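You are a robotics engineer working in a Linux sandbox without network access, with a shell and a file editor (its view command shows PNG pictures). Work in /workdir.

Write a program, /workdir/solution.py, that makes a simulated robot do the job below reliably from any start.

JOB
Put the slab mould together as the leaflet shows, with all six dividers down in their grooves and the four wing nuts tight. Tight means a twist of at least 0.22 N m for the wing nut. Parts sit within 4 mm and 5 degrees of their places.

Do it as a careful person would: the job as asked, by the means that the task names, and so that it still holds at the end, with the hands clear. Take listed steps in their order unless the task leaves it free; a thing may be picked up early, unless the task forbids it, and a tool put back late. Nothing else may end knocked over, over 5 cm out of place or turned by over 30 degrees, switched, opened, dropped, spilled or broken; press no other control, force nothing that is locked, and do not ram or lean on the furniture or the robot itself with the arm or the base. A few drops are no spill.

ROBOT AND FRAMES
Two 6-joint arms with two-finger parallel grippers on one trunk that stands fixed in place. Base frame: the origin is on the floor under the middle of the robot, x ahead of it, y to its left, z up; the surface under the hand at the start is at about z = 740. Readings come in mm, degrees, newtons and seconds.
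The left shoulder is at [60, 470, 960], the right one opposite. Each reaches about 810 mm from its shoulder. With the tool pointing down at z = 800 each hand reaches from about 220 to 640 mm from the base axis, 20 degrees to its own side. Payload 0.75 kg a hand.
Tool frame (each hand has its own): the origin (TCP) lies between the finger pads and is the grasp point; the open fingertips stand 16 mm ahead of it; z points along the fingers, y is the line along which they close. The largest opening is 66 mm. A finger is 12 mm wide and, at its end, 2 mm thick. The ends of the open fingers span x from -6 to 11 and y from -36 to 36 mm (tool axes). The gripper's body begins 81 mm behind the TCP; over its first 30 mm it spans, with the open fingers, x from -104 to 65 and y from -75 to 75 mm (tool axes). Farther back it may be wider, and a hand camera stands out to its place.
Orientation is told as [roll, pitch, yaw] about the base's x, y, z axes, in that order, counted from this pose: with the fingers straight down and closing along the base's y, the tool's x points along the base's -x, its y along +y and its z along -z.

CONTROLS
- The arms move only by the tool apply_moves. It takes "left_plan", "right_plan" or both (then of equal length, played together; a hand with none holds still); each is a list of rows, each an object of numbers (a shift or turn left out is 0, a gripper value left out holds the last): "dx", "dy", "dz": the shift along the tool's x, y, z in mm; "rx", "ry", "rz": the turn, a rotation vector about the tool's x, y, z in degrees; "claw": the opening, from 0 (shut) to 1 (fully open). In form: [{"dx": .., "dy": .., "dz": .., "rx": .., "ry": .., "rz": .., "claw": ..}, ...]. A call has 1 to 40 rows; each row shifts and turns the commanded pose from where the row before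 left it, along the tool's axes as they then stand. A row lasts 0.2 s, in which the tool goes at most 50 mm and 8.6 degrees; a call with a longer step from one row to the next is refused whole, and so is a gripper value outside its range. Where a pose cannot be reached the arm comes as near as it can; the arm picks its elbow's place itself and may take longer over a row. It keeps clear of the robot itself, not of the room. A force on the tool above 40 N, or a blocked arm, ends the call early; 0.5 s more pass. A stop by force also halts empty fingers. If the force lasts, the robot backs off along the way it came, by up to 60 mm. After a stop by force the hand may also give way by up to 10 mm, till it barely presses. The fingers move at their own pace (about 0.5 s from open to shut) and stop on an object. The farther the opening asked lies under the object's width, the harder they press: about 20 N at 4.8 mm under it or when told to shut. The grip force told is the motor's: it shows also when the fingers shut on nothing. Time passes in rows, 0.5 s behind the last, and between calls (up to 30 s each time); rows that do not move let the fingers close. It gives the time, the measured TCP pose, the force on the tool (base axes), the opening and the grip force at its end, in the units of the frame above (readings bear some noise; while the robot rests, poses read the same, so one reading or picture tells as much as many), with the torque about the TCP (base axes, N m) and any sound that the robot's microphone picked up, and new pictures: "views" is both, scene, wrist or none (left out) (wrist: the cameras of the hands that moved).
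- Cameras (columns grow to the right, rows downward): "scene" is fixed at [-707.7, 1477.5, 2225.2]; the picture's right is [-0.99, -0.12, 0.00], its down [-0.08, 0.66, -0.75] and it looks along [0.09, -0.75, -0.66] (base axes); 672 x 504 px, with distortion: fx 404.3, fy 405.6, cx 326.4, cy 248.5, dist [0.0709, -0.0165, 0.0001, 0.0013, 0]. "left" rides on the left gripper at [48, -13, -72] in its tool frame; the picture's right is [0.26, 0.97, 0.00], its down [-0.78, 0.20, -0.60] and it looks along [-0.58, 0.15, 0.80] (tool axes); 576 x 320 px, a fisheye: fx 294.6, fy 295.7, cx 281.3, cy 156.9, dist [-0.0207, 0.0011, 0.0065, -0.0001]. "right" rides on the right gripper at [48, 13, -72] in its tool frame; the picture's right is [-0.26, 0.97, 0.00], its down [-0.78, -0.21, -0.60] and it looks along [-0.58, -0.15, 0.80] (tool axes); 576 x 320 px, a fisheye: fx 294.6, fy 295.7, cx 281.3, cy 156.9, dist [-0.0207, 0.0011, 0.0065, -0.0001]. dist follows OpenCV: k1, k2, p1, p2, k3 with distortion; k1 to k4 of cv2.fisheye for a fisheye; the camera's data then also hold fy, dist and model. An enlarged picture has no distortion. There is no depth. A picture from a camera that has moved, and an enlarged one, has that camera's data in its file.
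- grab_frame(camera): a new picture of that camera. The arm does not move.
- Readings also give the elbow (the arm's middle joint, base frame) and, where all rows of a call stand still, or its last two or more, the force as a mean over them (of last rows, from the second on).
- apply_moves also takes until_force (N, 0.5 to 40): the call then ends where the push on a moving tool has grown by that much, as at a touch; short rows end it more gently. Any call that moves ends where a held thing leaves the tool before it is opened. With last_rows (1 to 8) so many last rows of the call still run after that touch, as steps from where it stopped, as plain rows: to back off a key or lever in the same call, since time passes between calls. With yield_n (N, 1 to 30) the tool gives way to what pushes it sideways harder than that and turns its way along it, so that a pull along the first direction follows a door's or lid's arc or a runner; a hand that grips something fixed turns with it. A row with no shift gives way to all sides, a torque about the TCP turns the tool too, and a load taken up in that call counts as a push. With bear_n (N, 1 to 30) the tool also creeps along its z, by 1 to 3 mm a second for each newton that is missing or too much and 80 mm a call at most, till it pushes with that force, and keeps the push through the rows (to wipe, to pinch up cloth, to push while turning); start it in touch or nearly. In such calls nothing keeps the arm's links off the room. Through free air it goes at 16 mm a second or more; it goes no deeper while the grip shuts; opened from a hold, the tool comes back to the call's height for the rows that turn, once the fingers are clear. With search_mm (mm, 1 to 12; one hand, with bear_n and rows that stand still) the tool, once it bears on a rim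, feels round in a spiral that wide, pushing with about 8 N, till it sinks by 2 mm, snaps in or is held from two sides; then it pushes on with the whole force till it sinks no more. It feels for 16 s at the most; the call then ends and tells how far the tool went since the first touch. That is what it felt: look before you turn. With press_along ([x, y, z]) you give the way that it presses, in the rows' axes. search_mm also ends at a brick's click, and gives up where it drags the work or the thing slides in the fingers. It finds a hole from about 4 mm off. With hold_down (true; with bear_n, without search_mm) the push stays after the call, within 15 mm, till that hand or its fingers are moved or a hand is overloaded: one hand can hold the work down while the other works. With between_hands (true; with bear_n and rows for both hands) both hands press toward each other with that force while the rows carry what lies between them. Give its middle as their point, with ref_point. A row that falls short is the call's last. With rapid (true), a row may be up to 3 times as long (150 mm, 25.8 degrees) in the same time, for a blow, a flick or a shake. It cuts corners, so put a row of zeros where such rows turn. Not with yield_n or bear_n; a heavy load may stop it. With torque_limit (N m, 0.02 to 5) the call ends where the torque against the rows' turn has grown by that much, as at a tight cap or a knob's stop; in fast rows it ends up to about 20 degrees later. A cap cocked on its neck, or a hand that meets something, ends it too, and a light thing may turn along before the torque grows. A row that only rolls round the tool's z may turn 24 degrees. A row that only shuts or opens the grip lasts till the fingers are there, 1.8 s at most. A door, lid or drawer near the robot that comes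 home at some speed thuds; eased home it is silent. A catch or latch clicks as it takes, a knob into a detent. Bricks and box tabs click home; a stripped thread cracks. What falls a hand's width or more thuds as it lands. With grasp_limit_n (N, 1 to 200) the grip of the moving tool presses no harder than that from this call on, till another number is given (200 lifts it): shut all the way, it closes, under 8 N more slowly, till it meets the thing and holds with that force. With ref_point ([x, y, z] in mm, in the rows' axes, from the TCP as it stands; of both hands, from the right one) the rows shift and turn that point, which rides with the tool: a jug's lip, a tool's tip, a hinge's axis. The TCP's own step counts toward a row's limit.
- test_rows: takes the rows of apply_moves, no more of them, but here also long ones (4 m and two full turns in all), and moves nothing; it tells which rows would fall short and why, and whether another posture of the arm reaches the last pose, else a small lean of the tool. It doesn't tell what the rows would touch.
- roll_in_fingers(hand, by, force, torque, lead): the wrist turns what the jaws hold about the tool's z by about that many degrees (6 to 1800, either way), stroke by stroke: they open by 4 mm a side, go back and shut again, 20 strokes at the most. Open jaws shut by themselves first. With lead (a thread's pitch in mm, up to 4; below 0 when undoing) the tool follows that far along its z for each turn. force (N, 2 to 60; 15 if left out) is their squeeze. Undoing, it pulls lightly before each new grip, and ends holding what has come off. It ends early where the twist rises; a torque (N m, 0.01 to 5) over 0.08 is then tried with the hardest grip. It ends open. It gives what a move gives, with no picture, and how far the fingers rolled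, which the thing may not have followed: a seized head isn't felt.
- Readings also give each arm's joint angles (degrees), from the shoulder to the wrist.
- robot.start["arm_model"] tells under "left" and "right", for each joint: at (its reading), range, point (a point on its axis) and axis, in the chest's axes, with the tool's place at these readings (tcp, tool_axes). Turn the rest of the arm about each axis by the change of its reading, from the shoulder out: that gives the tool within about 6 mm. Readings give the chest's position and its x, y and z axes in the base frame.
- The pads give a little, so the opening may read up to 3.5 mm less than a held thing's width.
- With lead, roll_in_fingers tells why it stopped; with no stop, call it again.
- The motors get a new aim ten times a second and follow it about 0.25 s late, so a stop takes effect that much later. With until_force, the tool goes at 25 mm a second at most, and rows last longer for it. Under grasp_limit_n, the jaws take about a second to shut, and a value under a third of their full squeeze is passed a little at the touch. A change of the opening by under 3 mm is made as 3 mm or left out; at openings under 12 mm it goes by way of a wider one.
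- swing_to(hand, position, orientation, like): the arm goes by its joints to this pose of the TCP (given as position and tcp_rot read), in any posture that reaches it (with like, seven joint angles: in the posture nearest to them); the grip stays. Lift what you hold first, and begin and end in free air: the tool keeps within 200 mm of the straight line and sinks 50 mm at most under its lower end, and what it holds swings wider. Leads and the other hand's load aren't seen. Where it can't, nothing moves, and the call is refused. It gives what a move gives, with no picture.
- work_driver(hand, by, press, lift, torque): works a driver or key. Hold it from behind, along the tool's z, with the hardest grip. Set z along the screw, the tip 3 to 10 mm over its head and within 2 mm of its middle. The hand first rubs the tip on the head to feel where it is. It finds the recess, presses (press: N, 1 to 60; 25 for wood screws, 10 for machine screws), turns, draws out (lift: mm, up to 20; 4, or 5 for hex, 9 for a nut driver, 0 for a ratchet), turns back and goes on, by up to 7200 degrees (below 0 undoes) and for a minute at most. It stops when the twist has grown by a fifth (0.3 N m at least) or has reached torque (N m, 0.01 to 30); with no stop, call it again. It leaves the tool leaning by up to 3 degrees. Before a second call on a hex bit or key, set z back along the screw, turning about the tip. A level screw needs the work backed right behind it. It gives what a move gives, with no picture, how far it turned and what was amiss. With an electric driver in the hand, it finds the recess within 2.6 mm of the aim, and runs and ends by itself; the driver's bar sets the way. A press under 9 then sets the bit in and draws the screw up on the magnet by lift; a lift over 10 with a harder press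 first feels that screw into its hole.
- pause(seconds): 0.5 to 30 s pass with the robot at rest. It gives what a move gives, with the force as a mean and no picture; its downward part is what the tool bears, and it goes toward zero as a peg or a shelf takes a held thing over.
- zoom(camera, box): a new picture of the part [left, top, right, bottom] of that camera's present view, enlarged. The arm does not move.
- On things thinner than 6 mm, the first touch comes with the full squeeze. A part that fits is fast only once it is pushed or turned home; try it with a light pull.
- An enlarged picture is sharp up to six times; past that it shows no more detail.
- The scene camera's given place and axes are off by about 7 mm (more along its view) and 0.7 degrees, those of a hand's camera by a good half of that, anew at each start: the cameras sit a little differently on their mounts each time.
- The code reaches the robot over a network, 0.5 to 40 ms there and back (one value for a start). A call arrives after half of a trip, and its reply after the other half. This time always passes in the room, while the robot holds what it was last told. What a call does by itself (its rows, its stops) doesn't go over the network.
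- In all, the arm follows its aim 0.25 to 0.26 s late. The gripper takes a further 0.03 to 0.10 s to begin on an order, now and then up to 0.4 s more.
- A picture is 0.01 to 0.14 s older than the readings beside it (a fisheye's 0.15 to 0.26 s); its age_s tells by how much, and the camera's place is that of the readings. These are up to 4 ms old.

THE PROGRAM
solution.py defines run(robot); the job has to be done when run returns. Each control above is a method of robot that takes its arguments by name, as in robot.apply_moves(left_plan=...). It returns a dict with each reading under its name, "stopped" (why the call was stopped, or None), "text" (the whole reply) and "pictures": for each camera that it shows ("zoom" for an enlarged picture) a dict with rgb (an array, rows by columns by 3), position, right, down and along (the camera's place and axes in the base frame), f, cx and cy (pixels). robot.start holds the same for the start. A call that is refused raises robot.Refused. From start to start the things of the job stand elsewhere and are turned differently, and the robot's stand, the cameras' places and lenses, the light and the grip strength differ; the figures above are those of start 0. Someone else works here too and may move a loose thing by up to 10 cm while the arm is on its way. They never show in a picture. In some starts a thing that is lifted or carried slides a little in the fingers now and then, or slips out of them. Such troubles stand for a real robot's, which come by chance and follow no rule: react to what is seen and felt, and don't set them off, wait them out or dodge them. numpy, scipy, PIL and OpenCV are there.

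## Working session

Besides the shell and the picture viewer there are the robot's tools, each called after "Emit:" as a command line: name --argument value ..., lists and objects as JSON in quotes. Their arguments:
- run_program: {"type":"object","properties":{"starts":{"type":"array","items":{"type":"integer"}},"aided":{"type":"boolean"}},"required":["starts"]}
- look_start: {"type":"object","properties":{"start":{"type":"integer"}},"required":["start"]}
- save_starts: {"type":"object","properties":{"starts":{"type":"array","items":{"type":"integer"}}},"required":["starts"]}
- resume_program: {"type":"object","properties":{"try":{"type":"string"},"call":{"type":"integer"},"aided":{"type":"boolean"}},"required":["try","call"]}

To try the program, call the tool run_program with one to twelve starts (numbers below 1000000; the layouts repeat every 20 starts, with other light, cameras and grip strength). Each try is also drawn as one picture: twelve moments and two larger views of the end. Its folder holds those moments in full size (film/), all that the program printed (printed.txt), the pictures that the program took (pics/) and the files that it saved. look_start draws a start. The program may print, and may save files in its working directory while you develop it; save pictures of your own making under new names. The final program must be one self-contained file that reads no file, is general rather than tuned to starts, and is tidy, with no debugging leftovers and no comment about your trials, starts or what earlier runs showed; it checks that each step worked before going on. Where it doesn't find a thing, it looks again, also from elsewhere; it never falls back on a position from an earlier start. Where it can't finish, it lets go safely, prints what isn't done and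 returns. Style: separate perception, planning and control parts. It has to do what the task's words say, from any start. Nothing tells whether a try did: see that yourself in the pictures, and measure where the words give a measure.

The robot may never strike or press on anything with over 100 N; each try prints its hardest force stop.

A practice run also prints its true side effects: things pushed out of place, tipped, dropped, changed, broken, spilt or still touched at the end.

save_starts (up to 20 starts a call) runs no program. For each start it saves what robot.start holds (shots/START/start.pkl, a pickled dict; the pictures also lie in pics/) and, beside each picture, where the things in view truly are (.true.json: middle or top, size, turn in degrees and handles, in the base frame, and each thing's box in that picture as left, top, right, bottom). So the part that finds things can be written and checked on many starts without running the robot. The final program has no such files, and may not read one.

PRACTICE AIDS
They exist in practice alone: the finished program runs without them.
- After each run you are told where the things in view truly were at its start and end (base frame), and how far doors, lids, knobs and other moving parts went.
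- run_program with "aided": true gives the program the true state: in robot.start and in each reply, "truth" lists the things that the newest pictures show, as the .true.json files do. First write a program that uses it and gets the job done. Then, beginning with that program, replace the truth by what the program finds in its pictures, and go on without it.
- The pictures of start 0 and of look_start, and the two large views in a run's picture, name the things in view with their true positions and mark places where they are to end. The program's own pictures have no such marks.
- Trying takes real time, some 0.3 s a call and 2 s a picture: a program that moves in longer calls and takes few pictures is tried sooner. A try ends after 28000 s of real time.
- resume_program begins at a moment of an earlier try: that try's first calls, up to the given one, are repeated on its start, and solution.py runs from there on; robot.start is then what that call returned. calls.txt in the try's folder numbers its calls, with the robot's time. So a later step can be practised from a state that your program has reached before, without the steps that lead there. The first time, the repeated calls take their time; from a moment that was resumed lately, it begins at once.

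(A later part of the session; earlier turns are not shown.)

```bash
cd /workdir; cat src/m_drive.py src/n_hands.py src/p_haul.py
```

```text
# ----------------------------------------------------------------------------
# Control: moving the hands in the believed world
# ----------------------------------------------------------------------------

PLAY = np.array([0.26, 0.55, 0.36, 0.06, 0.04, 0.24])
ROW_KEYS = ("dx", "dy", "dz", "rx", "ry", "rz")


class Trouble(Exception):
    """A step that did not work."""


class Moved(Trouble):
    """A thing that is not where it was believed to be."""

    def __init__(self, name):
        super().__init__(f"the {name} is not where it was")
        self.name = name


class Dropped(Trouble):
    """A part that has left the fingers."""

    def __init__(self, name):
        super().__init__(f"the {name} has slipped out of the hand")
        self.name = name


class Driver:
    """Keeps each arm's aim ahead of its goal by the droop and friction that the readings show."""

    def __init__(self, robot, belief):
        self.robot, self.belief, self.reply = robot, belief, robot.start
        self.goal = {hand: belief.joints[hand].copy() for hand in HANDS}
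        self.lead = {hand: np.zeros(6) for hand in HANDS}
        self.drag = {hand: np.zeros(6) for hand in HANDS}
        self.aim = {hand: read_pose(robot.start, hand) for hand in HANDS}
        self.adrift = set(HANDS)

    def note(self, reply):
        self.reply = reply
        self.belief.follow(reply)
        return reply

    def anchor(self, hand):
        """Give the arm the aim that is kept here as an absolute one, so that the two agree."""
        aim = self.aim[hand]
        turn = Rotation.from_matrix((aim @ TOOL_DOWN)[:3, :3]).as_euler("xyz", degrees=True)
        self.adrift.discard(hand)
        try:
            self.note(self.robot.swing_to(hand=hand, position=aim[:3, 3].tolist(), orientation=turn.tolist(),
                                          like=list(self.reply[hand + "_joint angles"])))
        except self.robot.Refused:
            return
        self.rebase(hand)

    def rebase(self, hand):
        """Take the place where the arm has come to rest as its goal."""
        self.lead[hand] = self.lead[hand] + self.goal[hand] - self.belief.joints[hand]
        self.goal[hand] = self.belief.joints[hand].copy()

    def intended(self, hand):
        """Where the hand would be if nothing held it back."""
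        return self.belief.arms[hand].forward(self.belief.true_joints(hand, self.goal[hand]))

    def line(self, hand, *poses):
        """Readings along straight lines from the intended pose through these poses."""
        path, start = [self.goal[hand]], self.intended(hand)
        for end in poses:
            step = to_vector(inv(start) @ end)
            count = int(max(norm(step[:3]) / 12, norm(step[3:]) / 4)) + 1
            for k in range(1, count + 1):
                q = self.belief.readings_for(hand, blend(start, end, k / count))
                if q is None:
                    raise Trouble(f"the {hand} hand can't reach far enough")
                q[5] = path[-1][5] + wrap(q[5] - path[-1][5])
                path.append(q)
            start = end

    def timing(self, paths, speed, turn):
        """The readings wanted in each row, easing in and out."""
        spans = {}
        for hand, path in paths.items():
            poses = [self.belief.arms[hand].forward(q) for q in path]
            steps = np.array([to_vector(inv(A) @ B) for A, B in zip(poses, poses[1:])])
            spans[hand] = np.r_[0, np.cumsum(np.maximum(norm(steps[:, :3]) / speed, norm(steps[:, 3:]) / turn) + 1e-9)]
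        longest = max(span[-1] for span in spans.values())
        count = int(np.ceil(longest + min(longest, 1.4)))
        pace = np.minimum(np.minimum(np.arange(1, count + 1) * 0.6, np.arange(count, 0, -1) * 0.45), 1)
        share = np.cumsum(pace) / pace.sum()
        return {hand: np.array([np.interp(share * spans[hand][-1], spans[hand], joint) for joint in path.T]).T
                for hand, path in paths.items()}

    def move(self, paths, speed=36.0, turn=7.0, **how):
        return self.play(self.timing(paths, speed, turn), **how)

    def play(self, goals, claws=None, rest=2, touching=False, push=None, **options):
        """Send one row for each goal. push: hand -> force that it is to exert through these rows."""
        claws = claws or {}
        count = max([len(rows) for rows in goals.values()] + [0]) + rest
        plans, rapid = {}, False
        for hand in {*goals, *claws}:
            arm, rows = self.belief.arms[hand], []
            for q in goals.get(hand, []):
                drag = np.clip(self.drag[hand] + (q - self.goal[hand]) / 0.04, -1, 1)
                self.lead[hand] = self.lead[hand] + PLAY * (drag - self.drag[hand])
                self.goal[hand], self.drag[hand] = q, drag
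                T = arm.forward(q + self.lead[hand] + arm.yielding(q, (push or {}).get(hand)))
                step = to_vector(inv(self.aim[hand]) @ T)
                rapid |= norm(step[:3]) > 49.5 or norm(step[3:]) > 8.5
                rows.append(dict(zip(ROW_KEYS, map(float, step))))
                self.aim[hand] = T
            rows += [{"dx": 0.0} for _ in range(count - len(rows))]
            if hand in claws:
                rows[0]["claw"] = float(np.clip(claws[hand] / MAX_GAP, 0, 1))
            plans[hand + "_plan"] = rows
        if rapid:
            options["rapid"] = True
        for first in range(0, count, 40):
            reply = self.note(self.robot.apply_moves(**{key: rows[first:first + 40] for key, rows in plans.items()},
                                                     **options))
            if reply["stopped"] or "out of reach" in reply["text"]:
                for hand in {*goals, *claws}:
                    self.lose_aim(hand)
                return False
        if not touching:
            for hand in goals:
                self.rebase(hand)
        return True

    def roll(self, hand, rows, **options):
        """Send rows that only work the grip or roll the tool about its axis. True if they ran to their end."""
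        reply = self.note(self.robot.apply_moves(**{hand + "_plan": rows}, **options))
        if reply["stopped"]:
            self.lose_aim(hand)
        else:
            angle = sum(row.get("rz", 0) for row in rows)
            self.aim[hand] = self.aim[hand] @ rot_z(angle)
            self.goal[hand] = self.goal[hand] + self.belief.arms[hand].mirror * angle * np.eye(6)[5]
            self.rebase(hand)
        return not reply["stopped"]

    def lose_aim(self, hand):
        """After a stop the arm goes on from about where it stands."""
        self.aim[hand], self.goal[hand] = read_pose(self.reply, hand), self.belief.joints[hand].copy()
        self.adrift.add(hand)

    def go(self, hand, *poses, claw=None, **how):
        return self.move({hand: self.line(hand, *poses)}, claws=None if claw is None else {hand: claw}, **how)

    def shiver(self, hand, poses):
        """Go through these poses, one in each row, in touch with something."""
        rows = [self.belief.readings_for(hand, T) for T in poses]
        if any(q is None for q in rows):
            raise Trouble(f"the {hand} hand can't reach far enough")
        self.play({hand: unwound([self.goal[hand], *rows])[1:]}, touching=True)

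    def lag(self, hand):
        """How far the hand is held back from its intended place."""
        return (self.belief.pose(hand) - self.intended(hand))[:3, 3]

    def grip(self, hand, opening, rest=4):
        self.play({}, {hand: opening}, rest)
        return self.belief.gap[hand]
# ----------------------------------------------------------------------------
# Control: looking, travelling and settling
# ----------------------------------------------------------------------------

class Hands(Driver):
    """The driver with eyes."""

    def __init__(self, robot, belief):
        super().__init__(robot, belief)
        self.lens = {hand: View(robot.start["pictures"][hand], hand) for hand in HANDS}
        for hand, view in self.lens.items():
            Fit(belief, [view], [hand + " finger+", hand + " finger-"]).commit()
            self.anchor(hand)

    def play(self, *rows, **how):
        """Move, and make sure that the hands still hold their parts."""
        done = super().play(*rows, **how)
        for hand in HANDS:
            name = self.load_of(hand)
            if name and self.belief.gap[hand] < 0.35 * THICKNESS.get(self.belief.bodies[name].kind, HUB_HEIGHT):
                self.belief.attach(name, None)
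                self.belief.forget(name)
                raise Dropped(name)
        return done

    def view(self, hand):
        return View(self.robot.grab_frame(camera=hand)["pictures"][hand], hand)

    def close_up(self, hand, point, radius):
        """An enlarged view of what lies within a radius of a point."""
        lens = self.lens[hand]
        local = apply(inv(self.belief.pose(lens.camera)), point)
        half = np.clip(radius * lens.focal[0] / norm(local), 48, lens.size[1] / 2 - 1)
        centre = np.clip(lens.project(local), half, lens.size - 1 - half)
        box = [float(x) for x in (*(centre - half), *(centre + half))]
        return View(self.robot.zoom(camera=hand, box=box)["pictures"]["zoom"], hand)

    def see(self, *views):
        """Update the belief from views, unless they show that the base or a holder has been moved."""
        boards, fit = [name for name in SLOTS if name in self.belief.visible()], Fit(self.belief, views)
        if any(amiss(fit, board) for board in boards):
            for board in boards:
                self.belief.loosen(board, (6, 6, 0, 0, 0, 2))
            fit = Fit(self.belief, views)
        for board in boards:
            if amiss(fit, board):
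                raise Moved(board)
        fit.commit()
        return fit

    def look(self, hand):
        return self.see(self.view(hand))

    def load_of(self, hand):
        """The name of the part that a hand holds, or None."""
        return next((name for name in self.belief.children(hand) if self.belief.bodies[name].kind in LOOSE), None)

    def load_points(self, hand, pitch):
        """Points on what a hand holds, in the tool's frame."""
        body = self.belief.bodies.get(self.load_of(hand))
        return np.zeros((0, 3)) if body is None else apply(body.local, body_points(body.mesh, pitch))

    def crosses(self, hand, path):
        """Whether a path comes too near the other arm."""
        other, load = OTHER[hand], self.load_points(hand, 50)
        there = arm_balls(self.belief, other, self.goal[other], self.load_points(other, 50))
        gaps = [balls_apart(arm_balls(self.belief, hand, q, load), there) for q in path]
        return min(gaps) < min(10, gaps[0] - 10)

    def travel(self, targets, claws=None, wary=True):
        """Take hands over everything on the table to new poses."""
        floor = Room(self.belief).tops.max() + 16
        paths = {}
        for hand, T in targets.items():
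            if ease(self.belief, hand, T) < -5:
                raise Trouble(f"a place is out of the {hand} hand's reach")
            points = np.r_[hand_points(self.belief.gap[hand]), self.load_points(hand, 16)]
            paths[hand] = route(self.belief, hand, self.goal[hand], T, points, floor)
            if wary and len(targets) == 1 and self.crosses(hand, paths[hand]):
                self.park(OTHER[hand])
        gentle = any(self.load_of(hand) for hand in targets)
        if not self.move(paths, speed=28.0 if gentle else 36.0, claws=claws):
            raise Trouble("an arm was stopped on its way")
        for hand in self.adrift & set(targets):
            if self.belief.pose(hand)[2, 3] > floor + 60:
                self.anchor(hand)

    def park(self, *hands):
        targets = {hand: tool_pose((290, self.belief.arms[hand].shoulder[1], 980), 0) for hand in hands}
        targets = {hand: T for hand, T in targets.items() if norm((T - self.belief.pose(hand))[:3, 3]) > 30}
        if targets:
            self.travel(targets, {hand: MAX_GAP for hand in targets if not self.load_of(hand)}, wary=False)

    def nearer(self, point):
        return min(HANDS, key=lambda hand: norm(self.belief.arms[hand].shoulder - point))

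    def view_of(self, hand, point, distance, **how):
        """Go to look at a point from a distance."""
        self.travel({hand: viewpoint(self.belief, hand, np.array(point, float), distance, **how)},
                    None if self.load_of(hand) else {hand: MAX_GAP})
        return self.view(hand)

    def attend(self, hand, point):
        """Bring the idle hand to where it watches the other one's work at a point."""
        heading = -68 * np.sign(self.belief.arms[hand].shoulder[1])
        T = viewpoint(self.belief, hand, point, 430, heading, (16, 22, 10, 28, 34))
        if norm((T - self.belief.pose(hand))[:3, 3]) > 55 or self.belief.gap[hand] < MAX_GAP - 5:
            self.travel({hand: T}, {hand: MAX_GAP})
            self.look(hand)

    def miss(self, hand, T):
        """The shift and turn, in world axes, that would take the hand to a pose."""
        now = self.belief.pose(hand)
        return np.r_[(T - now)[:3, 3], now[:3, :3] @ to_vector(inv(now) @ T)[3:]]

    def settle(self, hand, T, within=1.0, tries=4, upright=1.5):
        """Nudge the hand till it reads as being at a pose. upright: the slack in height."""
        for _ in range(tries):
            miss = self.miss(hand, T)
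            if norm(miss[:2]) < within and abs(miss[2]) < upright and norm(miss[3:]) < 0.6 * within:
                return
            self.go(hand, T, rest=1)

    def approach(self, hand, T, within=1.2):
        """Come down to a pose among other things, lining up first."""
        above = shift(z=26) @ T
        self.go(hand, above, rest=1)
        self.settle(hand, above, 2.0, upright=5)
        if not self.go(hand, T, speed=14, touching=True, rest=1) or self.lag(hand)[2] > 7:
            self.withdraw(hand, 45)
            raise Trouble(f"the {hand} hand met something on its way down")
        self.rebase(hand)
        self.settle(hand, T, within)

    def retreat(self, hand):
        """Lift a hand, with the part that it holds, out from among the things. An empty one opens first."""
        if not self.load_of(hand) and self.belief.gap[hand] < 22:
            self.grip(hand, self.belief.gap[hand] + 14)
        points = np.r_[hand_points(self.belief.gap[hand]), self.load_points(hand, 16)]
        rise = Room(self.belief).tops.max() + 16 - apply(self.belief.pose(hand), points)[:, 2].min()
        if rise > 0:
            self.withdraw(hand, rise, speed=10)

    def withdraw(self, hand, rise, speed=15.0):
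        """Go straight up from where the hand is, as far as its reach allows."""
        self.go(hand, pulled_in(self.belief.arms[hand], shift(z=rise) @ self.belief.pose(hand)), speed=speed)
# ----------------------------------------------------------------------------
# Control: hauling the base
# ----------------------------------------------------------------------------

STUD_WIDTH, HAUL_FORCE = 6.0, 3.5


def haul(hands, path, grips):
    """Take two studs and draw the base along the places (x, y, yaw) of a path."""
    belief = hands.belief

    def poses():
        T = belief.pose("base")
        return {hand: stud_grip((*T[:2, 3], yaw_of(T)), *grips[hand]) for hand in HANDS}

    hands.park(*HANDS)
    hands.travel({hand: shift(z=60) @ T for hand, T in poses().items()}, dict.fromkeys(HANDS, 44))
    for hand in HANDS:
        hands.look(hand)
    for hand, T in poses().items():
        hands.approach(hand, T, 1.5)
    hands.play({}, dict.fromkeys(HANDS, 0), 4)
    held = all(abs(belief.gap[hand] - STUD_WIDTH) < 2.5 for hand in HANDS)
    if held:
        before = {hand: inv(belief.pose(hand)) @ belief.pose("base") @ shift(*grips[hand][0], STUD_GRIP_Z)
                  for hand in HANDS}
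        for part in np.array_split(path[1:], len(path) // 9 + 1):
            targets = {hand: [stud_grip(place, *grips[hand]) for place in part] for hand in HANDS}
            push = {hand: HAUL_FORCE * unit((targets[hand][-1] - hands.intended(hand))[:3, 3]) for hand in HANDS}
            if not hands.move({hand: hands.line(hand, *targets[hand]) for hand in HANDS}, speed=7, touching=True,
                              push=push, rest=0):
                break
        a, b = (np.array([*grips[hand][0], 0]) for hand in HANDS)
        p, q = ((belief.pose(hand) @ before[hand])[:3, 3] for hand in HANDS)
        T = planar(*(p + q)[:2] / 2, TABLE_Z, bearing(p, q) - bearing(a, b)) @ shift(*-(a + b) / 2)
        belief.put("base", "base", None, T, (4, 4, 0, 0, 0, 1.5))
        hands.move({hand: hands.line(hand, belief.pose(hand)) for hand in HANDS}, touching=True, rest=0)
    hands.play({}, dict.fromkeys(HANDS, 44), 3)
    hands.move({hand: hands.line(hand, pulled_in(belief.arms[hand], shift(z=80) @ belief.pose(hand))) for hand in HANDS})
    belief.loosen("base", (1.5, 1.5, 0, 0, 0, 0.5))
    for hand in HANDS:
        hands.look(hand)
    if not held:
        raise Trouble("a hand missed its stud")
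```

```bash
cd /workdir; cat src/q_plates.py src/r_nuts.py
```

```text
# ----------------------------------------------------------------------------
# Control: taking, passing and seating walls and dividers
# ----------------------------------------------------------------------------

def let_slip(belief, name, amount):
    """Allow for a held plate having slid and pivoted between the pads."""
    belief.loosen(name, np.multiply(amount, (1, 0, 1, 0, 1, 0)) + (0, 0.03, 0, 0.08, 0, 0.05),
                  apply(inv(belief.bodies[name].local), PAD))


def clasp(hands, hand, name):
    """Shut the fingers on a plate. They set its plane; its place within that plane is as believed."""
    belief, kind = hands.belief, hands.belief.bodies[name].kind
    if abs(hands.grip(hand, 0) + 0.8 - THICKNESS[kind]) > 2.0:
        hands.grip(hand, OPENING[kind])
        hands.withdraw(hand, 50)
        raise Trouble(f"the {hand} hand did not get hold of the {name}")
    local = inv(belief.pose(hand)) @ belief.pose(name)
    pad = apply(inv(local), PAD) * (1, 0, 1)
    x, y = unit(local[:3, 0] * (1, 0, 1)), np.array([0, np.sign(local[1, 1]), 0])
    local = shift(*PAD)
    local[:3, :3] = np.c_[x, y, np.cross(x, y)]
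    belief.put(name, kind, hand, local @ shift(*-pad), np.zeros(6))
    belief.loosen(name, (1.0, 0.25, 1.0, 0.4, 0.8, 0.3), pad)


def take_plate(hands, hand, name, grip):
    belief, kind = hands.belief, hands.belief.bodies[name].kind
    hands.travel({hand: shift(z=45) @ belief.pose(name) @ grip}, {hand: OPENING[kind]})
    count, share = showing(hands.look(hand), [name])
    if count > 25 and share < 0.25:
        raise Moved(belief.bodies[name].parent or name)
    hands.approach(hand, belief.pose(name) @ grip)
    hands.look(hand)
    hands.settle(hand, belief.pose(name) @ grip, 1.5)
    clasp(hands, hand, name)
    hands.withdraw(hand, 32, speed=10)
    hands.look(hand)


def pass_plate(hands, name, carry):
    """Hand a plate over in the air to the hand that is to seat it."""
    belief, kind = hands.belief, hands.belief.bodies[name].kind
    taker, giver = carry.hand, OTHER[carry.hand]
    outward = shift(y=150 * np.sign(belief.arms[taker].shoulder[1]))
    hands.travel({giver: carry.meeting @ inv(belief.bodies[name].local)})
    let_slip(belief, name, 2.0)
    hands.travel({taker: shift(z=70) @ outward @ belief.pose(name) @ carry.grip}, {taker: OPENING[kind] + 8}, wary=False)
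    hands.look(taker)
    hands.go(taker, shift(z=55) @ belief.pose(name) @ carry.grip, speed=20)
    hands.see(hands.view(taker), hands.view(giver))
    hands.approach(taker, belief.pose(name) @ carry.grip)
    hands.look(taker)
    hands.settle(taker, belief.pose(name) @ carry.grip, 1.2)
    clasp(hands, taker, name)
    hands.grip(giver, OPENING[kind] + 8, 3)
    away = belief.pose(giver) @ shift(z=-45)
    hands.go(giver, away, inv(outward) @ shift(z=30) @ away, speed=20)
    let_slip(belief, name, 1.0)


class Seating:
    """Lowers a held plate into its seat, while the other hand's camera watches."""

    def __init__(self, hands, hand, name, seat):
        self.hands, self.belief, self.hand, self.name, self.seat = hands, hands.belief, hand, name, seat
        self.kind = self.belief.bodies[name].kind
        self.entry = entry_height(self.kind)
        self.corners = np.array([(x * (LENGTH[self.kind] / 2 - 3), 0, 0) for x in (-1, 1)])

    def at(self, rise, sides=(0, 0), along=0.0):
        """The hand's pose with the plate this high above its seat and its two ends this far to the side."""
        yaw = (sides[1] - sides[0]) / LENGTH[self.kind] / RAD
        return self.seat() @ planar(along, np.mean(sides), rise, yaw) @ inv(self.belief.bodies[self.name].local)

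    def ends(self):
        """Where the plate's two lower corners are, counted from their seats."""
        return apply(inv(self.seat()) @ self.belief.pose(self.name), self.corners) - self.corners

    def views(self):
        middle = apply(self.belief.pose(self.name), (0, 0, 15))
        return self.hands.view(self.hand), self.hands.close_up(OTHER[self.hand], middle, LENGTH[self.kind] / 2 + 25)

    def check(self, slip, touched=True):
        let_slip(self.belief, self.name, slip)
        if touched:
            nudge_mould(self.belief)
        self.hands.see(*self.views())
        return self.ends()

    def peck(self, attempt):
        """Come down onto the grooves or studs with a shiver, which grows with the attempts."""
        width = (0.0, 0.8, 1.4)[min(attempt, 2)] if self.kind == "side" else min(1.2 + 0.3 * attempt, 2.0)
        bias = np.array([(0, 0), (0, 0), (1, -1), (-1, 1), (1, 1), (-1, -1), (2, -2), (-2, 2)][attempt % 8]) * 1.2
        poses = []
        for k in range(20):
            sides = bias + width * (np.sin(k * np.pi / 2) + 0.6 * np.sin(k * np.pi / 3) * np.array([-1, 1])) * (k < 18)
            poses.append(self.at(self.entry + 3 - 0.55 * (k + 1), sides))
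        self.hands.shiver(self.hand, poses)

    def sweep(self, ends):
        """With one end in, swing the other to and fro over its groove or stud."""
        free, rise = np.eye(2)[ends[:, 2].argmax()], ends[:, 2].mean()
        swings = [1, 2, 3, 4, 3, 2, 1, 0, -1, -2, -3, -4, -5, -4, -3, -2, -1, 0, 1, 2, 3, 4, 5, 3, 1, 0]
        pitch = self.seat() @ shift(z=rise) @ rot_y(np.arctan(-np.diff(ends[:, 2])[0] / LENGTH[self.kind]) / RAD)
        level = inv(self.at(rise)) @ pitch @ inv(self.belief.bodies[self.name].local)
        self.hands.shiver(self.hand, [self.at(rise - 3 - 0.15 * k, swing * free) @ level for k, swing in enumerate(swings)])

    def enter(self, attempt):
        """Try once to get both ends in."""
        hands, hand = self.hands, self.hand
        hands.go(hand, self.at(self.entry + 6), speed=10)
        self.check(0.7, touched=False)
        hands.settle(hand, self.at(self.entry + 5), 1.0, 3, 2.0)
        self.peck(attempt)
        ends = self.check(2.0)
        for _ in range(2):
            if ends[:, 2].min() < self.entry - 4 < ends[:, 2].max() + 1 and np.abs(ends[ends[:, 2].argmin(), 1]) < 2.5:
                self.sweep(ends)
                ends = self.check(2.0)
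        return ends[:, 2].max() < self.entry - 3 and np.abs(ends[:, 1]).max() < 3

    def lower(self):
        """Push the plate home in strokes, levelling it anew wherever it sticks."""
        hands, hand, height, stuck = self.hands, self.hand, self.ends()[:, 2].mean(), 0
        while stuck < 3:
            height = max(height - 14, -3) if height > 17 else -3
            free = hands.go(hand, self.at(height), speed=5, touching=True, rest=2) and hands.lag(hand)[2] < 6
            if height < 0 or not free:
                ends = self.check(1.5)
                if ends[:, 2].max() < 4.5:
                    return True
                height, stuck = ends[:, 2].mean(), stuck + 1
                hands.go(hand, self.at(height + 3), speed=5, touching=True, rest=0)
        return False

    def insert(self):
        self.hands.attend(OTHER[self.hand], apply(self.seat(), (0, 0, self.entry)))
        self.hands.travel({self.hand: self.at(self.entry + 16)})
        self.check(2.5, touched=False)
        for attempt in range(8):
            if self.enter(attempt) and self.lower():
                return
            self.hands.withdraw(self.hand, self.entry + 8 - self.ends()[:, 2].min(), speed=8)
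        raise Trouble(f"the {self.name} does not go in")

    def release(self):
        """Let go, rise, and see that the plate stands in its seat."""
        hands, belief, hand, name = self.hands, self.belief, self.hand, self.name
        hands.go(hand, belief.pose(hand), touching=True, rest=0)
        hands.grip(hand, THICKNESS[self.kind] + 10, 3)
        local = inv(belief.pose("base")) @ self.seat()
        belief.put(name, self.kind, "base", local, (0.8, 0.5, 1.5, 0.6, 0.8, 0.2))
        hands.go(hand, pulled_in(belief.arms[hand], shift(z=60) @ belief.pose(hand)), speed=15)
        hands.grip(hand, MAX_GAP, 2)
        nudge_mould(belief)
        count, share = showing(hands.see(*self.views()), [name])
        ends = self.ends()
        if share < 0.3 or ends[:, 2].max() > 3.2:
            raise Trouble(f"the {name} is not down in its seat")
        rest = planar(*ends[:, :2].mean(0).clip(-1.5, 1.5), 0, np.diff(ends[:, 1])[0].clip(-1.5, 1.5) / LENGTH[self.kind] / RAD)
        belief.put(name, self.kind, "base", local @ rest, (0.5, 0.3, 0.2, 0.5, 0.1, 0.15))


def nudge_mould(belief):
    """Allow for the base and the parts on it having been jogged."""
    belief.loosen("base", (0.4, 0.4, 0, 0, 0, 0.12))
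    for name in belief.children("base"):
        if belief.bodies[name].kind != "nut":
            belief.loosen(name, (0.2, 0.15, 0, 0.15, 0, 0.05))
# ----------------------------------------------------------------------------
# Control: taking, righting and screwing down nuts
# ----------------------------------------------------------------------------

STUD_RISE = STUD_TOP - MOULD_TOP
TWIST_SEATED, TWIST_TIGHT = 0.16, 0.48
SWING_OPENING, LOWEST_GRIP = 62.0, 21.5


def spot_nut(hands, hand, name, spot):
    """Search for a nut around a point, and enter it in the belief. True if there is one."""
    belief = hands.belief
    if name in belief.bodies:
        belief.forget(name)
    fit = find_nut(belief, hands.close_up(hand, spot, 45), spot, name)
    if fit is not None:
        fit.commit()
        belief.adopt(fit.belief)
    return fit is not None


def sight_nut(hands, hand, name, spread):
    """Measure a nut that may have moved a little. True if it shows."""
    belief = hands.belief
    belief.loosen(name, spread, NUT_MIDDLE)
    fit = Fit(belief, [hands.close_up(hand, middle_of(belief, name), 38)])
    if showing(fit, [name])[1] > 0.5:
        fit.commit()
        return True
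    return False


def inspect_nut(hands, name):
    """Look closely at a fallen nut from two sides, as one view leaves its height and roll in doubt."""
    belief = hands.belief
    hand = hands.nearer(middle_of(belief, name))
    for swerve, spread in ((-55, (2.5, 2.5, 2.5, 5, 5, 8)), (55, np.full(6, 0.2))):
        point = middle_of(belief, name)
        hands.see(hands.view_of(hand, point, 215, heading=bearing(belief.arms[hand].shoulder, point) + swerve,
                                leans=(0, -8, 8, -16, 16, 24)))
        if not sight_nut(hands, hand, name, spread) and not spot_nut(hands, hand, name, point):
            raise Trouble(f"the {name} is not where it was")


def take_nut(hands, hand, name, hold, grip):
    belief = hands.belief
    opening, least, most, middle = NUT_HOLDS[hold]
    spread = np.array((0.8, 0.8, 0.1, 0, 0, 2) if hold == "hub" else (0.6, 0.6, 0.6, 1.5, 1.5, 3))
    hands.travel({hand: shift(z=45) @ belief.pose(name) @ grip}, {hand: opening})
    hands.look(hand)
    if not sight_nut(hands, hand, name, spread):
        spot_nut(hands, hand, name, middle_of(belief, name))
        raise Trouble(f"the {name} is not as it was")
    hands.approach(hand, belief.pose(name) @ grip, 1.0)
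    if not (sight_nut(hands, hand, name, spread / 2) or sight_nut(hands, hand, name, 2 * spread)):
        belief.forget(name)
        raise Trouble(f"the {name} was pushed aside")
    hands.settle(hand, belief.pose(name) @ grip, 1.0, upright=0.9)
    if not least < hands.grip(hand, 0) < most:
        hands.grip(hand, opening)
        belief.forget(name)
        raise Trouble(f"the {hand} hand did not get hold of the {name}")
    local = inv(belief.pose(hand)) @ belief.pose(name)
    local = shift(y=-apply(local, middle)[1]) @ local
    belief.put(name, "nut", hand, local @ rot_z(180 * (local[0, 0] > 0)), np.zeros(6))
    hands.withdraw(hand, 30, speed=10)
    check_held_nut(hands, hand, name, (0.7, 0.3, 0.4, 1.5, 1.5, 3) if hold == "hub" else (1.2, 1.2, 1.5, 4, 4, 5))


def check_held_nut(hands, hand, name, spread):
    if not (sight_nut(hands, hand, name, spread) or sight_nut(hands, hand, name, (2, 2, 2, 10, 10, 10))):
        raise Trouble(f"the {name} has slipped in the {hand} hand")


def set_nut_down(hands, hand, name, place):
    """Put a held nut down in the pose that place() gives, and see how it has come to rest."""
    belief = hands.belief

    def target(rise):
        return shift(z=rise) @ place() @ inv(belief.bodies[name].local)

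    hands.travel({hand: target(30)})
    hands.look(hand)
    check_held_nut(hands, hand, name, (0.5, 0.5, 0.4, 2, 2, 2))
    hands.go(hand, target(4), speed=12)
    hands.settle(hand, target(3), 1.0)
    hands.go(hand, target(-1.2), speed=4, touching=True)
    spot = middle_of(belief, name)
    belief.forget(name)
    hands.grip(hand, max(belief.gap[hand] + 14, 36))
    hands.withdraw(hand, 45, speed=10)
    if not spot_nut(hands, hand, name, spot):
        raise Trouble(f"the {name} did not stay where it was put")


def roll_rows(angle, step):
    count = int(abs(angle) / step) + 1
    return [{"rz": float(angle / count)}] * count


class Screwing:
    """Sets a nut on a stud and runs it down. Turns are headings counted from straight ahead of the shoulder."""

    FIRST_TURN, LAST_TURN = 155.0, -85.0

    def __init__(self, hands, hand, name, stud):
        self.hands, self.belief, self.hand, self.name, self.stud = hands, hands.belief, hand, name, stud
        self.ahead = bearing(self.belief.arms[hand].shoulder, self.foot())

    def foot(self):
        """Where the stud comes out of the wall."""
        return apply(self.belief.pose("base"), (*self.stud, MOULD_TOP))

    def turn(self):
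        return wrap(yaw_of(self.belief.pose(self.hand) @ TOOL_DOWN) - self.ahead)

    def offset(self):
        """Where the nut is, counted from its place on the wall."""
        return self.belief.pose(self.name)[:3, 3] - self.foot()

    def at(self, height, turn, aside=(0, 0)):
        """The hand's pose with the nut that it holds this high over the wall."""
        return planar(*self.foot() + (*aside, height), self.ahead + turn) @ inv(self.belief.bodies[self.name].local)

    def check(self, slip):
        nudge_mould(self.belief)
        self.hands.look(self.hand)
        check_held_nut(self.hands, self.hand, self.name, np.multiply(slip, (1, 0.2, 0.7, 1, 3, 3)))

    def feel(self, width):
        """Rub the nut lightly on the stud's end, steering by the readings, till it sinks."""
        aside, height = np.zeros(2), STUD_RISE + 2.5
        for _ in range(6):
            poses = []
            for k in range(12):
                height = max(height - 0.5, STUD_RISE - 5)
                shiver = width * (k < 11) * np.array([np.sin(k * np.pi / 2), np.sin(k * np.pi / 2.7)])
                poses.append(self.at(height, self.FIRST_TURN, aside + shiver))
            self.hands.shiver(self.hand, poses)
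            if self.offset()[2] < STUD_RISE - 2.5:
                self.hands.go(self.hand, self.at(STUD_RISE - 8, self.FIRST_TURN), speed=2, touching=True)
                return
            if self.offset()[2] < STUD_RISE + 1.5:
                aside = np.clip(aside - 0.8 * self.offset()[:2], -5, 5)

    def start(self):
        """Put the held nut on the stud and give it its first turn under a light push."""
        hands, hand = self.hands, self.hand
        hands.travel({hand: self.at(STUD_RISE + 20, self.FIRST_TURN)})
        self.check(0.6)
        for attempt in range(5):
            hands.go(hand, self.at(STUD_RISE + 5, self.FIRST_TURN), speed=8)
            self.check(0.2)
            hands.settle(hand, self.at(STUD_RISE + 3, self.FIRST_TURN), 0.7, upright=1.2)
            self.feel(1.0 + 0.4 * attempt)
            self.check(0.8)
            if self.offset()[2] < STUD_RISE - 3 and norm(self.offset()[:2]) < 2.5:
                break
            hands.withdraw(hand, STUD_RISE + 8 - self.offset()[2], speed=6)
        else:
            raise Trouble(f"the {self.name} does not go onto its stud")
        height = self.offset()[2]
        turns = np.linspace(self.FIRST_TURN, self.LAST_TURN, 4)[1:]
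        hands.go(hand, *(self.at(height - 2.5, turn) for turn in turns), touching=True)
        self.rest_on_stud(height - 0.5, 1.0)
        hands.go(hand, self.belief.pose(hand), touching=True, rest=0)

    def rest_on_stud(self, height, doubt):
        """Enter the nut as sitting on the stud, its wings across the fingers."""
        local = planar(*self.stud, MOULD_TOP + height, self.ahead + self.turn() - yaw_of(self.belief.pose("base")))
        self.belief.put(self.name, "nut", "base", local, (0.15, 0.15, doubt, 0.3, 0.3, 7))

    def sight(self):
        """Measure the mould, and how the nut stands on its stud."""
        hands, belief, fits = self.hands, self.belief, []
        belief.loosen("base", (2.0, 2.0, 0, 0, 0, 0.6))
        hands.look(self.hand)
        view = hands.close_up(self.hand, middle_of(belief, self.name), 38)
        for turn in (0, 20, -20, 45, -45, 70, -70, 90):
            twin = belief.copy()
            twin.bodies[self.name].local = twin.bodies[self.name].local @ rot_z(turn)
            fits.append(Fit(twin, [view]))
            if showing(fits[-1], [self.name])[1] > 0.65:
                break
        fit = max(fits, key=lambda fit: showing(fit, [self.name])[1])
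        if showing(fit, [self.name])[1] < 0.4:
            raise Trouble(f"the {self.name} does not show on its stud")
        fit.commit()
        belief.adopt(fit.belief)

    def poised(self, turn):
        """The hand's pose for a grip on the hub, with the fingertips well clear of the wall."""
        rise = max(self.offset()[2] + HUB_GRIP_Z, LOWEST_GRIP)
        return tool_pose(self.foot() + rise * UP, self.ahead + turn)

    def wing_turn(self):
        """The turn, far back, at which the fingers stand beside the wings."""
        return wrap(yaw_of(self.belief.pose(self.name)) - self.ahead - 50, 180) + 50

    def regrip(self, looking):
        """Open, line up over the stud, go back and shut on the hub again. True if it is held."""
        hands, hand = self.hands, self.hand
        hands.grip(hand, SWING_OPENING, 2)
        hands.rebase(hand)
        if looking or norm(hands.miss(hand, self.poised(self.turn()))[:2]) > 2.5:
            self.sight()
        hands.settle(hand, self.poised(self.turn()), 1.3, upright=1.3)
        hands.roll(hand, roll_rows(self.turn() - self.wing_turn(), 23) + [{"rz": 0.0}, {"claw": 0.0}])
        return -3.5 < self.belief.gap[hand] - 2 * HUB_RADIUS < 1.0

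    def twist(self):
        return self.hands.reply[self.hand + "_wrist_torque"][2]

    def stroke(self):
        """Turn forward as far as the wrist goes. True if the nut resists."""
        angle = self.turn() - self.LAST_TURN
        free = self.hands.roll(self.hand, roll_rows(angle, 19), torque_limit=TWIST_SEATED)
        self.rest_on_stud(max(self.offset()[2] - angle / 360, 0), 0.6)
        return not free or self.twist() > 2 * TWIST_SEATED

    def tighten(self):
        """Turn on in small steps. True once the twist is surely enough."""
        twists = [0.0]
        while len(twists) < 13 and min(twists[-2:]) < TWIST_TIGHT:
            self.hands.roll(self.hand, [{"rz": 4.0}] + [{"rz": 0.0}] * 3)
            twists.append(self.twist())
        self.rest_on_stud(self.offset()[2], 1.0)
        return min(twists[-2:]) >= TWIST_TIGHT and self.belief.gap[self.hand] > HUB_HEIGHT

    def run_down(self):
        """Turn the nut that sits on the stud till it is tight on the wall."""
        hands, hand, misses = self.hands, self.hand, 0
        if norm(hands.miss(hand, self.poised(0))[:3]) > 15:
            hands.travel({hand: shift(z=45) @ self.poised(0)}, {hand: SWING_OPENING})
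            self.sight()
            hands.approach(hand, self.poised(0))
        for count in range(36):
            if not self.regrip(count % 4 == 0 or misses > 0):
                misses += 1
                if misses > 3:
                    raise Trouble(f"the {hand} hand does not get hold of the {self.name}")
                continue
            misses = 0
            if self.stroke() and self.tighten():
                break
        else:
            raise Trouble(f"the {self.name} does not get tight")
        hands.grip(hand, SWING_OPENING, 2)
        hands.withdraw(hand, 30)
        self.sight()
        if self.offset()[2] > 2.5:
            raise Trouble(f"the {self.name} is tight above the wall")
```

```bash
cd /workdir; cat src/z_job.py dev/build.py dev/harness.py
```

```text
# ----------------------------------------------------------------------------
# The job
# ----------------------------------------------------------------------------

SEARCH_SPOTS = [(470, 430), (460, -200), (480, 130), (450, -30), (470, 290), (450, -400), (470, 600), (600, 130)]
ATTEMPTS = 5
NUTS = [f"nut #{k}" for k in range(len(STUDS))]


class Job:
    def __init__(self, robot):
        self.belief = Belief(robot.start)
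        self.hands = Hands(robot, self.belief)
        self.filled, self.fastened, self.done, self.carry = {}, {}, [], None

    def search(self, kind):
        """Find the base or a holder: where it was last, else all over the table."""
        belief, hands = self.belief, self.hands
        spots = SEARCH_SPOTS
        if kind in belief.bodies:
            spots = [belief.pose(kind)[:2, 3]] + sorted(spots, key=lambda spot: norm(belief.pose(kind)[:2, 3] - spot))
            belief.forget(kind)
        others = [belief.pose(name)[:2, 3] for name in SLOTS if name in belief.visible()]
        for spot in spots:
            if any(norm(other - spot) < 120 for other in others):
                continue
            for _ in range(3):
                point = np.array([*spot, TABLE_Z])
                fit = find_board(belief, hands.view_of(hands.nearer(point), point, 470), kind)
                if fit is None:
                    break
                found = fit.belief.pose(kind)[:2, 3]
                if norm(found - spot) < 75:
                    fit.commit()
                    belief.adopt(fit.belief)
                    return
                spot = found
        raise Trouble(f"the {kind} can't be found")

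    def survey(self):
        """Find the things and the table's edge, and learn the arms' errors by looking from many postures."""
        belief, hands, fronts = self.belief, self.hands, []
        hands.park(*HANDS)
        for kind in ("wall holder", "divider holder", "base"):
            if kind not in belief.visible():
                self.search(kind)
        for hand in HANDS:
            shoulder, base = belief.arms[hand].shoulder, belief.pose("base")[:3, 3]
            holder = min((belief.pose(name)[:3, 3] for name in SLOTS if name != "base"), key=lambda p: norm(p - shoulder))
            ahead = bearing(shoulder, holder)
            for point, distance, how in ((holder, 380, {}), (base - (60, 0, 0), 420, {}),
                                         ((300, 0.43 * shoulder[1], TABLE_Z), 380, {}),
                                         (holder - (50, 0, 0), 290, {"heading": ahead - 75, "leans": (16, 8, 0, -8)}),
                                         (holder - (50, 0, 0), 290, {"heading": ahead + 75, "leans": (-12, -4, 4, 12)})):
                view = hands.view_of(hand, point, distance, **how)
                hands.see(view)
                if not how and point is not holder:
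                    fronts.append(table_front(belief, view))
            hands.park(hand)
        belief.front = np.median(fronts)
        belief.back = apply(belief.pose("base"), MESHES["base"].tris.reshape(-1, 3))[:, 0].max() + 15

    def place_base(self):
        """Bring the base to where the hands reach all four studs from straight above."""
        for stage in range(6):
            path = plan_haul(self.belief, 6 + 3 * stage)
            if path is None:
                return
            path, grips = plan_stage(self.belief, path)
            if path is None:
                raise Trouble("no two studs of the base are within reach")
            haul(self.hands, path, grips)

    def fill(self, seat):
        """Put a wall or a divider into its seat."""
        belief, hands, kind = self.belief, self.hands, SEATS[seat][0]
        if not any(hands.load_of(hand) for hand in HANDS):
            names = [name for name in belief.visible()
                     if belief.bodies[name].kind == kind and name not in self.filled.values()]
            names = [name for name in names if not SLOTS.get(belief.bodies[name].parent)] or names
            if not names:
                raise Trouble(f"no part for the seat '{seat}' is in sight")
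            self.carry = carry = plan_carry(belief, names, seat_pose(belief, seat, self.filled))
            if carry.name is None:
                raise Trouble(f"no way to bring a part to the seat '{seat}'")
            if carry.meeting is None:
                take_plate(hands, carry.hand, carry.name, carry.grip)
            else:
                take_plate(hands, OTHER[carry.hand], carry.name, carry.giver_grip)
        carry = self.carry
        if belief.carrier(carry.name) != carry.hand:
            pass_plate(hands, carry.name, carry)
        seating = Seating(hands, carry.hand, carry.name, lambda: seat_pose(belief, seat, self.filled) @ carry.turn)
        seating.insert()
        seating.release()
        self.filled[seat] = carry.name

    def loose_nuts(self):
        return [name for name in nuts_of(self.belief) if name not in self.fastened.values()]

    def search_nuts(self, wanted, places=None):
        """Look over the wall holder, then further and further around it, till so many loose nuts are known."""
        belief, hands = self.belief, self.hands
        holder = belief.pose("wall holder")
        around = np.array([(x, y, TABLE_Z) for x in (300, 480) for y in range(-400, 701, 180)])
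        points = [*apply(holder, [(-100, -45, 0), (40, -90, 0), (20, 90, 0)]),
                  *sorted(around, key=lambda point: norm(point - holder[:3, 3]))]
        for point, swerve in itertools.product(points[:places], (0, 60)):
            if len(self.loose_nuts()) >= wanted:
                return
            hand = hands.nearer(point)
            view = hands.view_of(hand, point, 320, heading=bearing(belief.arms[hand].shoulder, point) + swerve)
            hands.see(view)
            for spot in nut_candidates(belief, view, point)[:6]:
                names = [name for name in NUTS if name not in belief.visible()]
                if names and not behind_known_nut(belief, view, spot):
                    spot_nut(hands, hand, names[0], spot)

    def fallen_nuts(self):
        return [name for name in self.loose_nuts() if tilt_of(self.belief.pose(name)) > 45]

    def right_nut(self, name):
        """Stand a fallen nut up on a holder, or lay it there so that this can be done next. False if it can't be had."""
        belief, hands = self.belief, self.hands
        inspect_nut(hands, name)
        if name not in self.fallen_nuts():
            return True
        cost, hold, grip, hand = cheapest((*plan_nut_grip(belief, name, hand), hand) for hand in HANDS)
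        if cost == np.inf:
            return False
        spots = free_spots(belief, hand, name)
        place = plan_release(belief, hand, name, hold, grip, spots)[1]
        take_nut(hands, hand, name, hold, grip)
        _, place = cheapest([plan_release(belief, hand, name, hold, inv(belief.bodies[name].local), spots),
                             (1e6, place @ grip @ belief.bodies[name].local)])
        set_nut_down(hands, hand, name, lambda: place)
        return True

    def gather_nuts(self):
        """Find the nuts, and take those that have rolled off the holder out of the base's way."""
        self.search_nuts(len(NUTS), 3)
        for name in self.fallen_nuts():
            _, y, z = apply(inv(self.belief.pose("wall holder")), middle_of(self.belief, name))
            if z < HOLDER_FLOOR + 6 and y < -0.3 * WALL_HOLDER[1]:
                self.right_nut(name)

    def stand_nuts_up(self):
        self.search_nuts(len(NUTS))
        for _ in range(4):
            for name in self.fallen_nuts():
                self.right_nut(name)

    def fetch_nut(self, hand):
        """Get a nut into a hand by its hub, righting it and passing it on as needed."""
        belief, hands = self.belief, self.hands
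        for _ in range(8):
            self.search_nuts(1)
            upright = [name for name in self.loose_nuts() if name not in self.fallen_nuts()]
            cost, taker, name, grip = cheapest(
                [(cost + 40 * (taker != hand), taker, name, grip) for name, taker in itertools.product(upright, HANDS)
                 for cost, _, grip in [plan_nut_grip(belief, name, taker)]] + [(np.inf, None, None, None)])
            if cost == np.inf:
                if not any(self.right_nut(name) for name in self.fallen_nuts()):
                    raise Trouble("no further nut can be found and reached")
                continue
            take_nut(hands, taker, name, "hub", grip)
            if taker == hand:
                return
            stage = plan_staging(belief, name)
            if stage is None:
                raise Trouble("no place to pass a nut on")
            heading = bearing(belief.arms[taker].shoulder, stage[:3, 3])
            local = inv(belief.pose("base")) @ stage @ rot_z(180 * (abs(wrap(yaw_of(stage) - heading)) > 90))
            set_nut_down(hands, taker, name, lambda: belief.pose("base") @ local)
        raise Trouble("no nut could be made ready")

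    def fasten(self, stud):
        """Screw a nut down on a stud."""
        hands, hand = self.hands, screwing_hand(self.belief, stud)
        if stud not in self.fastened:
            self.fetch_nut(hand)
            name = hands.load_of(hand)
            Screwing(hands, hand, name, stud).start()
            self.fastened[stud] = name
        Screwing(hands, hand, self.fastened[stud], stud).run_down()

    def lay_nuts_aside(self):
        """Put down a nut that a hand is left with."""
        belief = self.belief
        for hand in HANDS:
            name = self.hands.load_of(hand)
            if name in NUTS:
                spot, grip = free_spots(belief, hand, name)[0][1], inv(belief.bodies[name].local)
                T = tool_pose((0, 0, 0), bearing(belief.arms[hand].shoulder, spot)) @ inv(grip)
                T = shift(*spot - (*T[:2, 3], apply(T, NUT_POINTS)[:, 2].min())) @ T
                set_nut_down(self.hands, hand, name, lambda: T)

    def recover(self, trouble):
        """After a step that failed: get the hands out, and find what has been moved."""
        for hand in HANDS:
            self.hands.retreat(hand)
        if isinstance(trouble, Moved) and trouble.name in SLOTS:
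            self.search(trouble.name)
        self.lay_nuts_aside()

    def steps(self):
        return ([("the survey", self.survey, ()), ("gathering the nuts", self.gather_nuts, ()),
                 ("placing the base", self.place_base, ())]
                + [(seat, self.fill, (seat,)) for seat in SEATS] + [("standing the nuts up", self.stand_nuts_up, ())]
                + [(f"nut {k + 1}", self.fasten, (STUDS[index],)) for k, index in enumerate((0, 3, 1, 2))]
                + [("clearing the hands", self.hands.park, HANDS)])

    def attempt(self, label, step, arguments):
        """Do a step, recovering from troubles and trying again. True if it is done."""
        trouble = None
        for _ in range(ATTEMPTS):
            try:
                if trouble is not None:
                    self.recover(trouble)
                step(*arguments)
                return True
            except Trouble as new:
                trouble = new
                print(f"{label}: {trouble}")
        return False

    def work(self):
        for label, step, arguments in self.steps():
            if label not in self.done:
                if not self.attempt(label, step, arguments):
                    return
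                self.done.append(label)


def run(robot):
    Job(robot).work()
import sys,glob
src='\n\n'.join(open(f).read().strip('\n')+'\n' for f in sorted(glob.glob('/workdir/src/*.py')))
if sys.argv[1:]!=['final']:
    src+='\n\n'+open('/workdir/dev/dbg.py').read()+open('/workdir/dev/harness.py').read()
    for a in sys.argv[1:]: src+=(open(a).read() if a.endswith('.py') else a)+'\n'
compile(src,'solution.py','exec')
open('/workdir/solution.py','w').write(src); print(len(src.split('\n')),'lines')

# ---- DEV HARNESS ----
import pickle, time, traceback, os, builtins, sys, glob
np.set_printoptions(suppress=True,precision=2,linewidth=200)
TRACE=open('trace.txt','w')
def tr(*a): builtins.print(f'#{REC.n}',*a,file=TRACE,flush=True)
def print(*a): builtins.print(f'#{REC.n}',*a); tr('PRINT',*a)
class Rec:
    def __init__(s,robot):
        s._r=robot; s.start=robot.start; s.Refused=robot.Refused; s.log=[('start',{},s.pack(robot.start))]; s.n=0; s.pics=0; s.truth=[]
    def pack(s,rep):
        rep=dict(rep); rep['pictures']={k:{**p,'rgb':cv2.imencode('.jpg',np.ascontiguousarray(p['rgb']),[1,97])[1]} for k,p in rep.get('pictures',{}).items()}
        return rep
    def __getattr__(s,name):
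        def f(**kw):
            try: rep=getattr(s._r,name)(**kw)
            except s._r.Refused as e:
                tr('REFUSED',name,e); s.n+=1; s.log.append((name,kw,str(e))); raise
            s.n+=1; s.log.append((name,kw,s.pack(rep))); s.pics+=len(rep.get('pictures',{}))
            if rep.get('truth'): s.truth=rep['truth']
            ex=[x for x in rep['text'].split('\n') if not x.startswith(('left_','right_','time_s','chest','pictures','truth','stops so far')) and 'joints allow' not in x]
            if (ex or rep.get('stopped')) and name not in('zoom','grab_frame'): tr(f'!! {name}:',ex)
            return rep
        return f
    def save(s): pickle.dump(s.log,open('log.pkl','wb'))
def dump_belief(B):
    d=dict(vars(B)); d['bodies']={n:{k:v for k,v in vars(b).items() if k!='mesh'} for n,b in B.bodies.items()}; d['arms']={h:vars(a) for h,a in B.arms.items()}
    return copy.deepcopy(d)
def load_belief(d):
    B=Belief.__new__(Belief); vars(B).update(copy.deepcopy(d))
    def mk(c,v): o=c.__new__(c); vars(o).update(v); return o
    B.bodies={n:mk(Body,{**v,'mesh':MESHES.get(v['kind'])}) for n,v in B.bodies.items()}; B.arms={h:mk(Arm,v) for h,v in B.arms.items()}
    return B
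def checkpoint(job,tag=''):
    H=dict(vars(job.hands)); [H.pop(k) for k in('robot','belief')]; H['lens']={h:vars(v) for h,v in H['lens'].items()}; H['reply']={k:v for k,v in H['reply'].items() if k!='pictures'}
    pickle.dump((dump_belief(job.belief),H,{k:(list(v) if k=='done' else vars(v) if isinstance(v,Carry) else v) for k,v in vars(job).items() if k not in('belief','hands')},REC.n),open(f'ck{REC.n}.pkl','wb')); tr('CHECKPOINT',tag,job.done[-1:], 't',job.hands.reply['time_s'])
def restore(path,robot):
    b,H,J,n=pickle.load(open(path,'rb')); job=Job.__new__(Job); vars(job).update({'carry':None,**J}); job.belief=load_belief(b)
    if job.carry: job.carry=Carry(**job.carry)
    job.hands=Hands.__new__(Hands); vars(job.hands).update(H,robot=robot,belief=job.belief)
    for h,v in H['lens'].items(): o=View.__new__(View); vars(o).update(v); job.hands.lens[h]=o
    if robot is not None: robot.n=n
    return job
class Done(list):
    def append(s,x): list.append(s,x); JOB.done=list(s); checkpoint(JOB); JOB.done=s
_commit=Fit.commit
def _dbg_commit(self):
    _commit(self)
    if 'REC' in globals():
        tr('   fit',' '.join(f'{n}:{c}/{sh:.2f}' for n,(c,sh) in sorted(self.seen.items()) if c>9 and 'finger' not in n),f'z2 {self.surprise:.0f}')
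        if globals().get('DRAW',True):
            for i,e in enumerate(self.edges):
                v=e.view; cv2.imwrite(f'o{REC.n:04d}_{i}.jpg',overlay(self.belief,v,1.5 if v.dist is not None else 1),[1,85])
Fit.commit=_dbg_commit
def traced(owner,name,after=None,before=None):
    g=globals(); f=g[name] if owner is None else getattr(owner,name)
    def w(*a,**k):
        if before: before(*a,**k)
        r=f(*a,**k)
        if after: after(r,*a,**k)
        return r
    if owner is None: g[name]=w
    else: setattr(owner,name,w)
def true_near(kind,p):
    c=[t for t in REC.truth if kind in t['name']]
    if not c: return ''
    t=min(c,key=lambda t:norm(np.array(t['centre'])-p)); return f"true-est {(np.array(t['centre'])-p).round(1)} yaw {t['yaw']} tilt {t['tilt']}"
def _chk(r,s,*a,**k):
    B=s.belief; G=inv(B.bodies[s.name].local)
    tr('check ends',r.ravel().round(1),'lag',s.hands.lag(s.hand).round(1),'pad',apply(G,PAD).round(1),'lean',round(np.degrees(np.arcsin(G[0,2])),1),'gap',B.gap[s.hand],true_near(s.kind,apply(B.pose(s.name),(0,0,25))),round(yaw_of(B.pose(s.name)),1))
traced(Seating,'check',_chk)
traced(Seating,'peck',before=lambda s,a:tr('peck',a,s.ends().ravel().round(1)))
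traced(Seating,'sweep',before=lambda s,e:tr('sweep'))
traced(Seating,'lower',lambda r,s:tr('lowered',r))
traced(Seating,'release',lambda r,s:tr('released',s.name,s.ends().ravel().round(1)))
traced(None,'plan_carry',lambda c,B,n,s:tr('== carry',c.name,c.hand,round(c.cost),None if c.name is None else apply(c.grip,PAD).round(),'pass' if c.meeting is not None else ''))
traced(None,'clasp',lambda r,H,h,n:tr('clasp',h,n,'gap',H.belief.gap[h]))
traced(None,'haul',lambda r,H,p,g:tr('hauled to',p[-1].round(),'at',H.belief.pose('base')[:2,3].round(),round(yaw_of(H.belief.pose('base')),1),g))
traced(Job,'search',lambda r,j,k:tr('found',k,j.belief.pose(k)[:2,3].round(),round(yaw_of(j.belief.pose(k)))))
traced(Job,'survey',lambda r,j:tr('front',j.belief.front,'back',j.belief.back,*[(k,j.belief.pose(k)[:2,3].round(1)) for k in SLOTS]))
def _nut(B,n):
    T=B.pose(n); return f"{n} {middle_of(B,n).round(1)} tilt {tilt_of(T):.0f} yaw {yaw_of(T):.0f} roll {np.arcsin(T[2,0])/RAD:.0f} {true_near('nut',middle_of(B,n))}"
traced(None,'spot_nut',lambda r,H,h,n,s:tr('spot',s.round(),_nut(H.belief,n) if r else None))
traced(None,'sight_nut',lambda r,H,h,n,s:tr('sight',r,_nut(H.belief,n),'in tool',apply(inv(H.belief.pose(h)),middle_of(H.belief,n)).round(1),'gap',H.belief.gap[h]))
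traced(None,'take_nut',before=lambda H,h,n,b,g:tr('== take',h,n,b,'askew',round(angle_between(-g[:3,2],UP)),'lean',round(tilt_of(H.belief.pose(n)@g@TOOL_DOWN))))
traced(None,'set_nut_down',before=lambda H,h,n,p:tr('set down',p()[:3,3].round(),'tilt',round(tilt_of(p())),'lean',round(tilt_of(p()@inv(H.belief.bodies[n].local)@TOOL_DOWN))))
traced(Job,'right_nut',lambda r,j,n:tr('right_nut',r,n))
def _off(s): return (s.belief.pose(s.hand)[:3,3]-s.foot()).round(1)
traced(Screwing,'check',lambda r,s,x:tr('on stud',s.offset().round(1),'lag',s.hands.lag(s.hand).round(1)))
traced(Hands,'shiver',lambda r,H,h,p:tr('shiver lag',H.lag(h).round(1)) if VERBOSE else 0)
traced(Screwing,'sight',lambda r,s:tr('sight h',s.offset()[2].round(1),'turn',round(s.turn()),'off',_off(s),_nut(s.belief,s.name)))
traced(Screwing,'regrip',lambda r,s,l:tr('regrip',r,round(s.turn()),'gap',s.belief.gap[s.hand],_off(s)) if not r or VERBOSE else 0)
traced(Screwing,'stroke',lambda r,s:tr('stroke',r,s.twist(),round(s.turn()),'gap',s.belief.gap[s.hand],_off(s)) if r or VERBOSE else 0)
traced(Screwing,'tighten',lambda r,s:tr('tighten',r,s.twist(),round(s.turn()),'gap',s.belief.gap[s.hand],_off(s)))
traced(Screwing,'run_down',lambda r,s:tr('down',s.offset().round(1),_nut(s.belief,s.name)))
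traced(Job,'recover',before=lambda j,t:checkpoint(j,'trouble'))
VERBOSE=False
def run(robot):
    global REC,JOB
    REC=Rec(robot); t0=time.time()
    try:
        JOB=restore(glob.glob('/workdir/runs/'+RESUME)[0],REC) if globals().get('RESUME') else Job(REC)
        JOB.done=Done(JOB.done)
        globals().get('experiment',Job.work)(JOB)
    except Exception: print(traceback.format_exc()[-900:])
    finally:
        REC.save(); builtins.print(os.getcwd()[-14:],'calls',REC.n,'pics',REC.pics,'real',round(time.time()-t0),'cpu',round(time.process_time()),'done',len(JOB.done))
```

```bash
cd /workdir; python3 dev/build.py && python3 -c "import os; os.chdir('/tmp'); import runpy; runpy.run_path('/workdir/solution.py')"; df -h /workdir | tail -1; du -sh runs
```

```text
2817 lines
/dev/vda        252G  2.6G   79G   4% /
926M	runs
```

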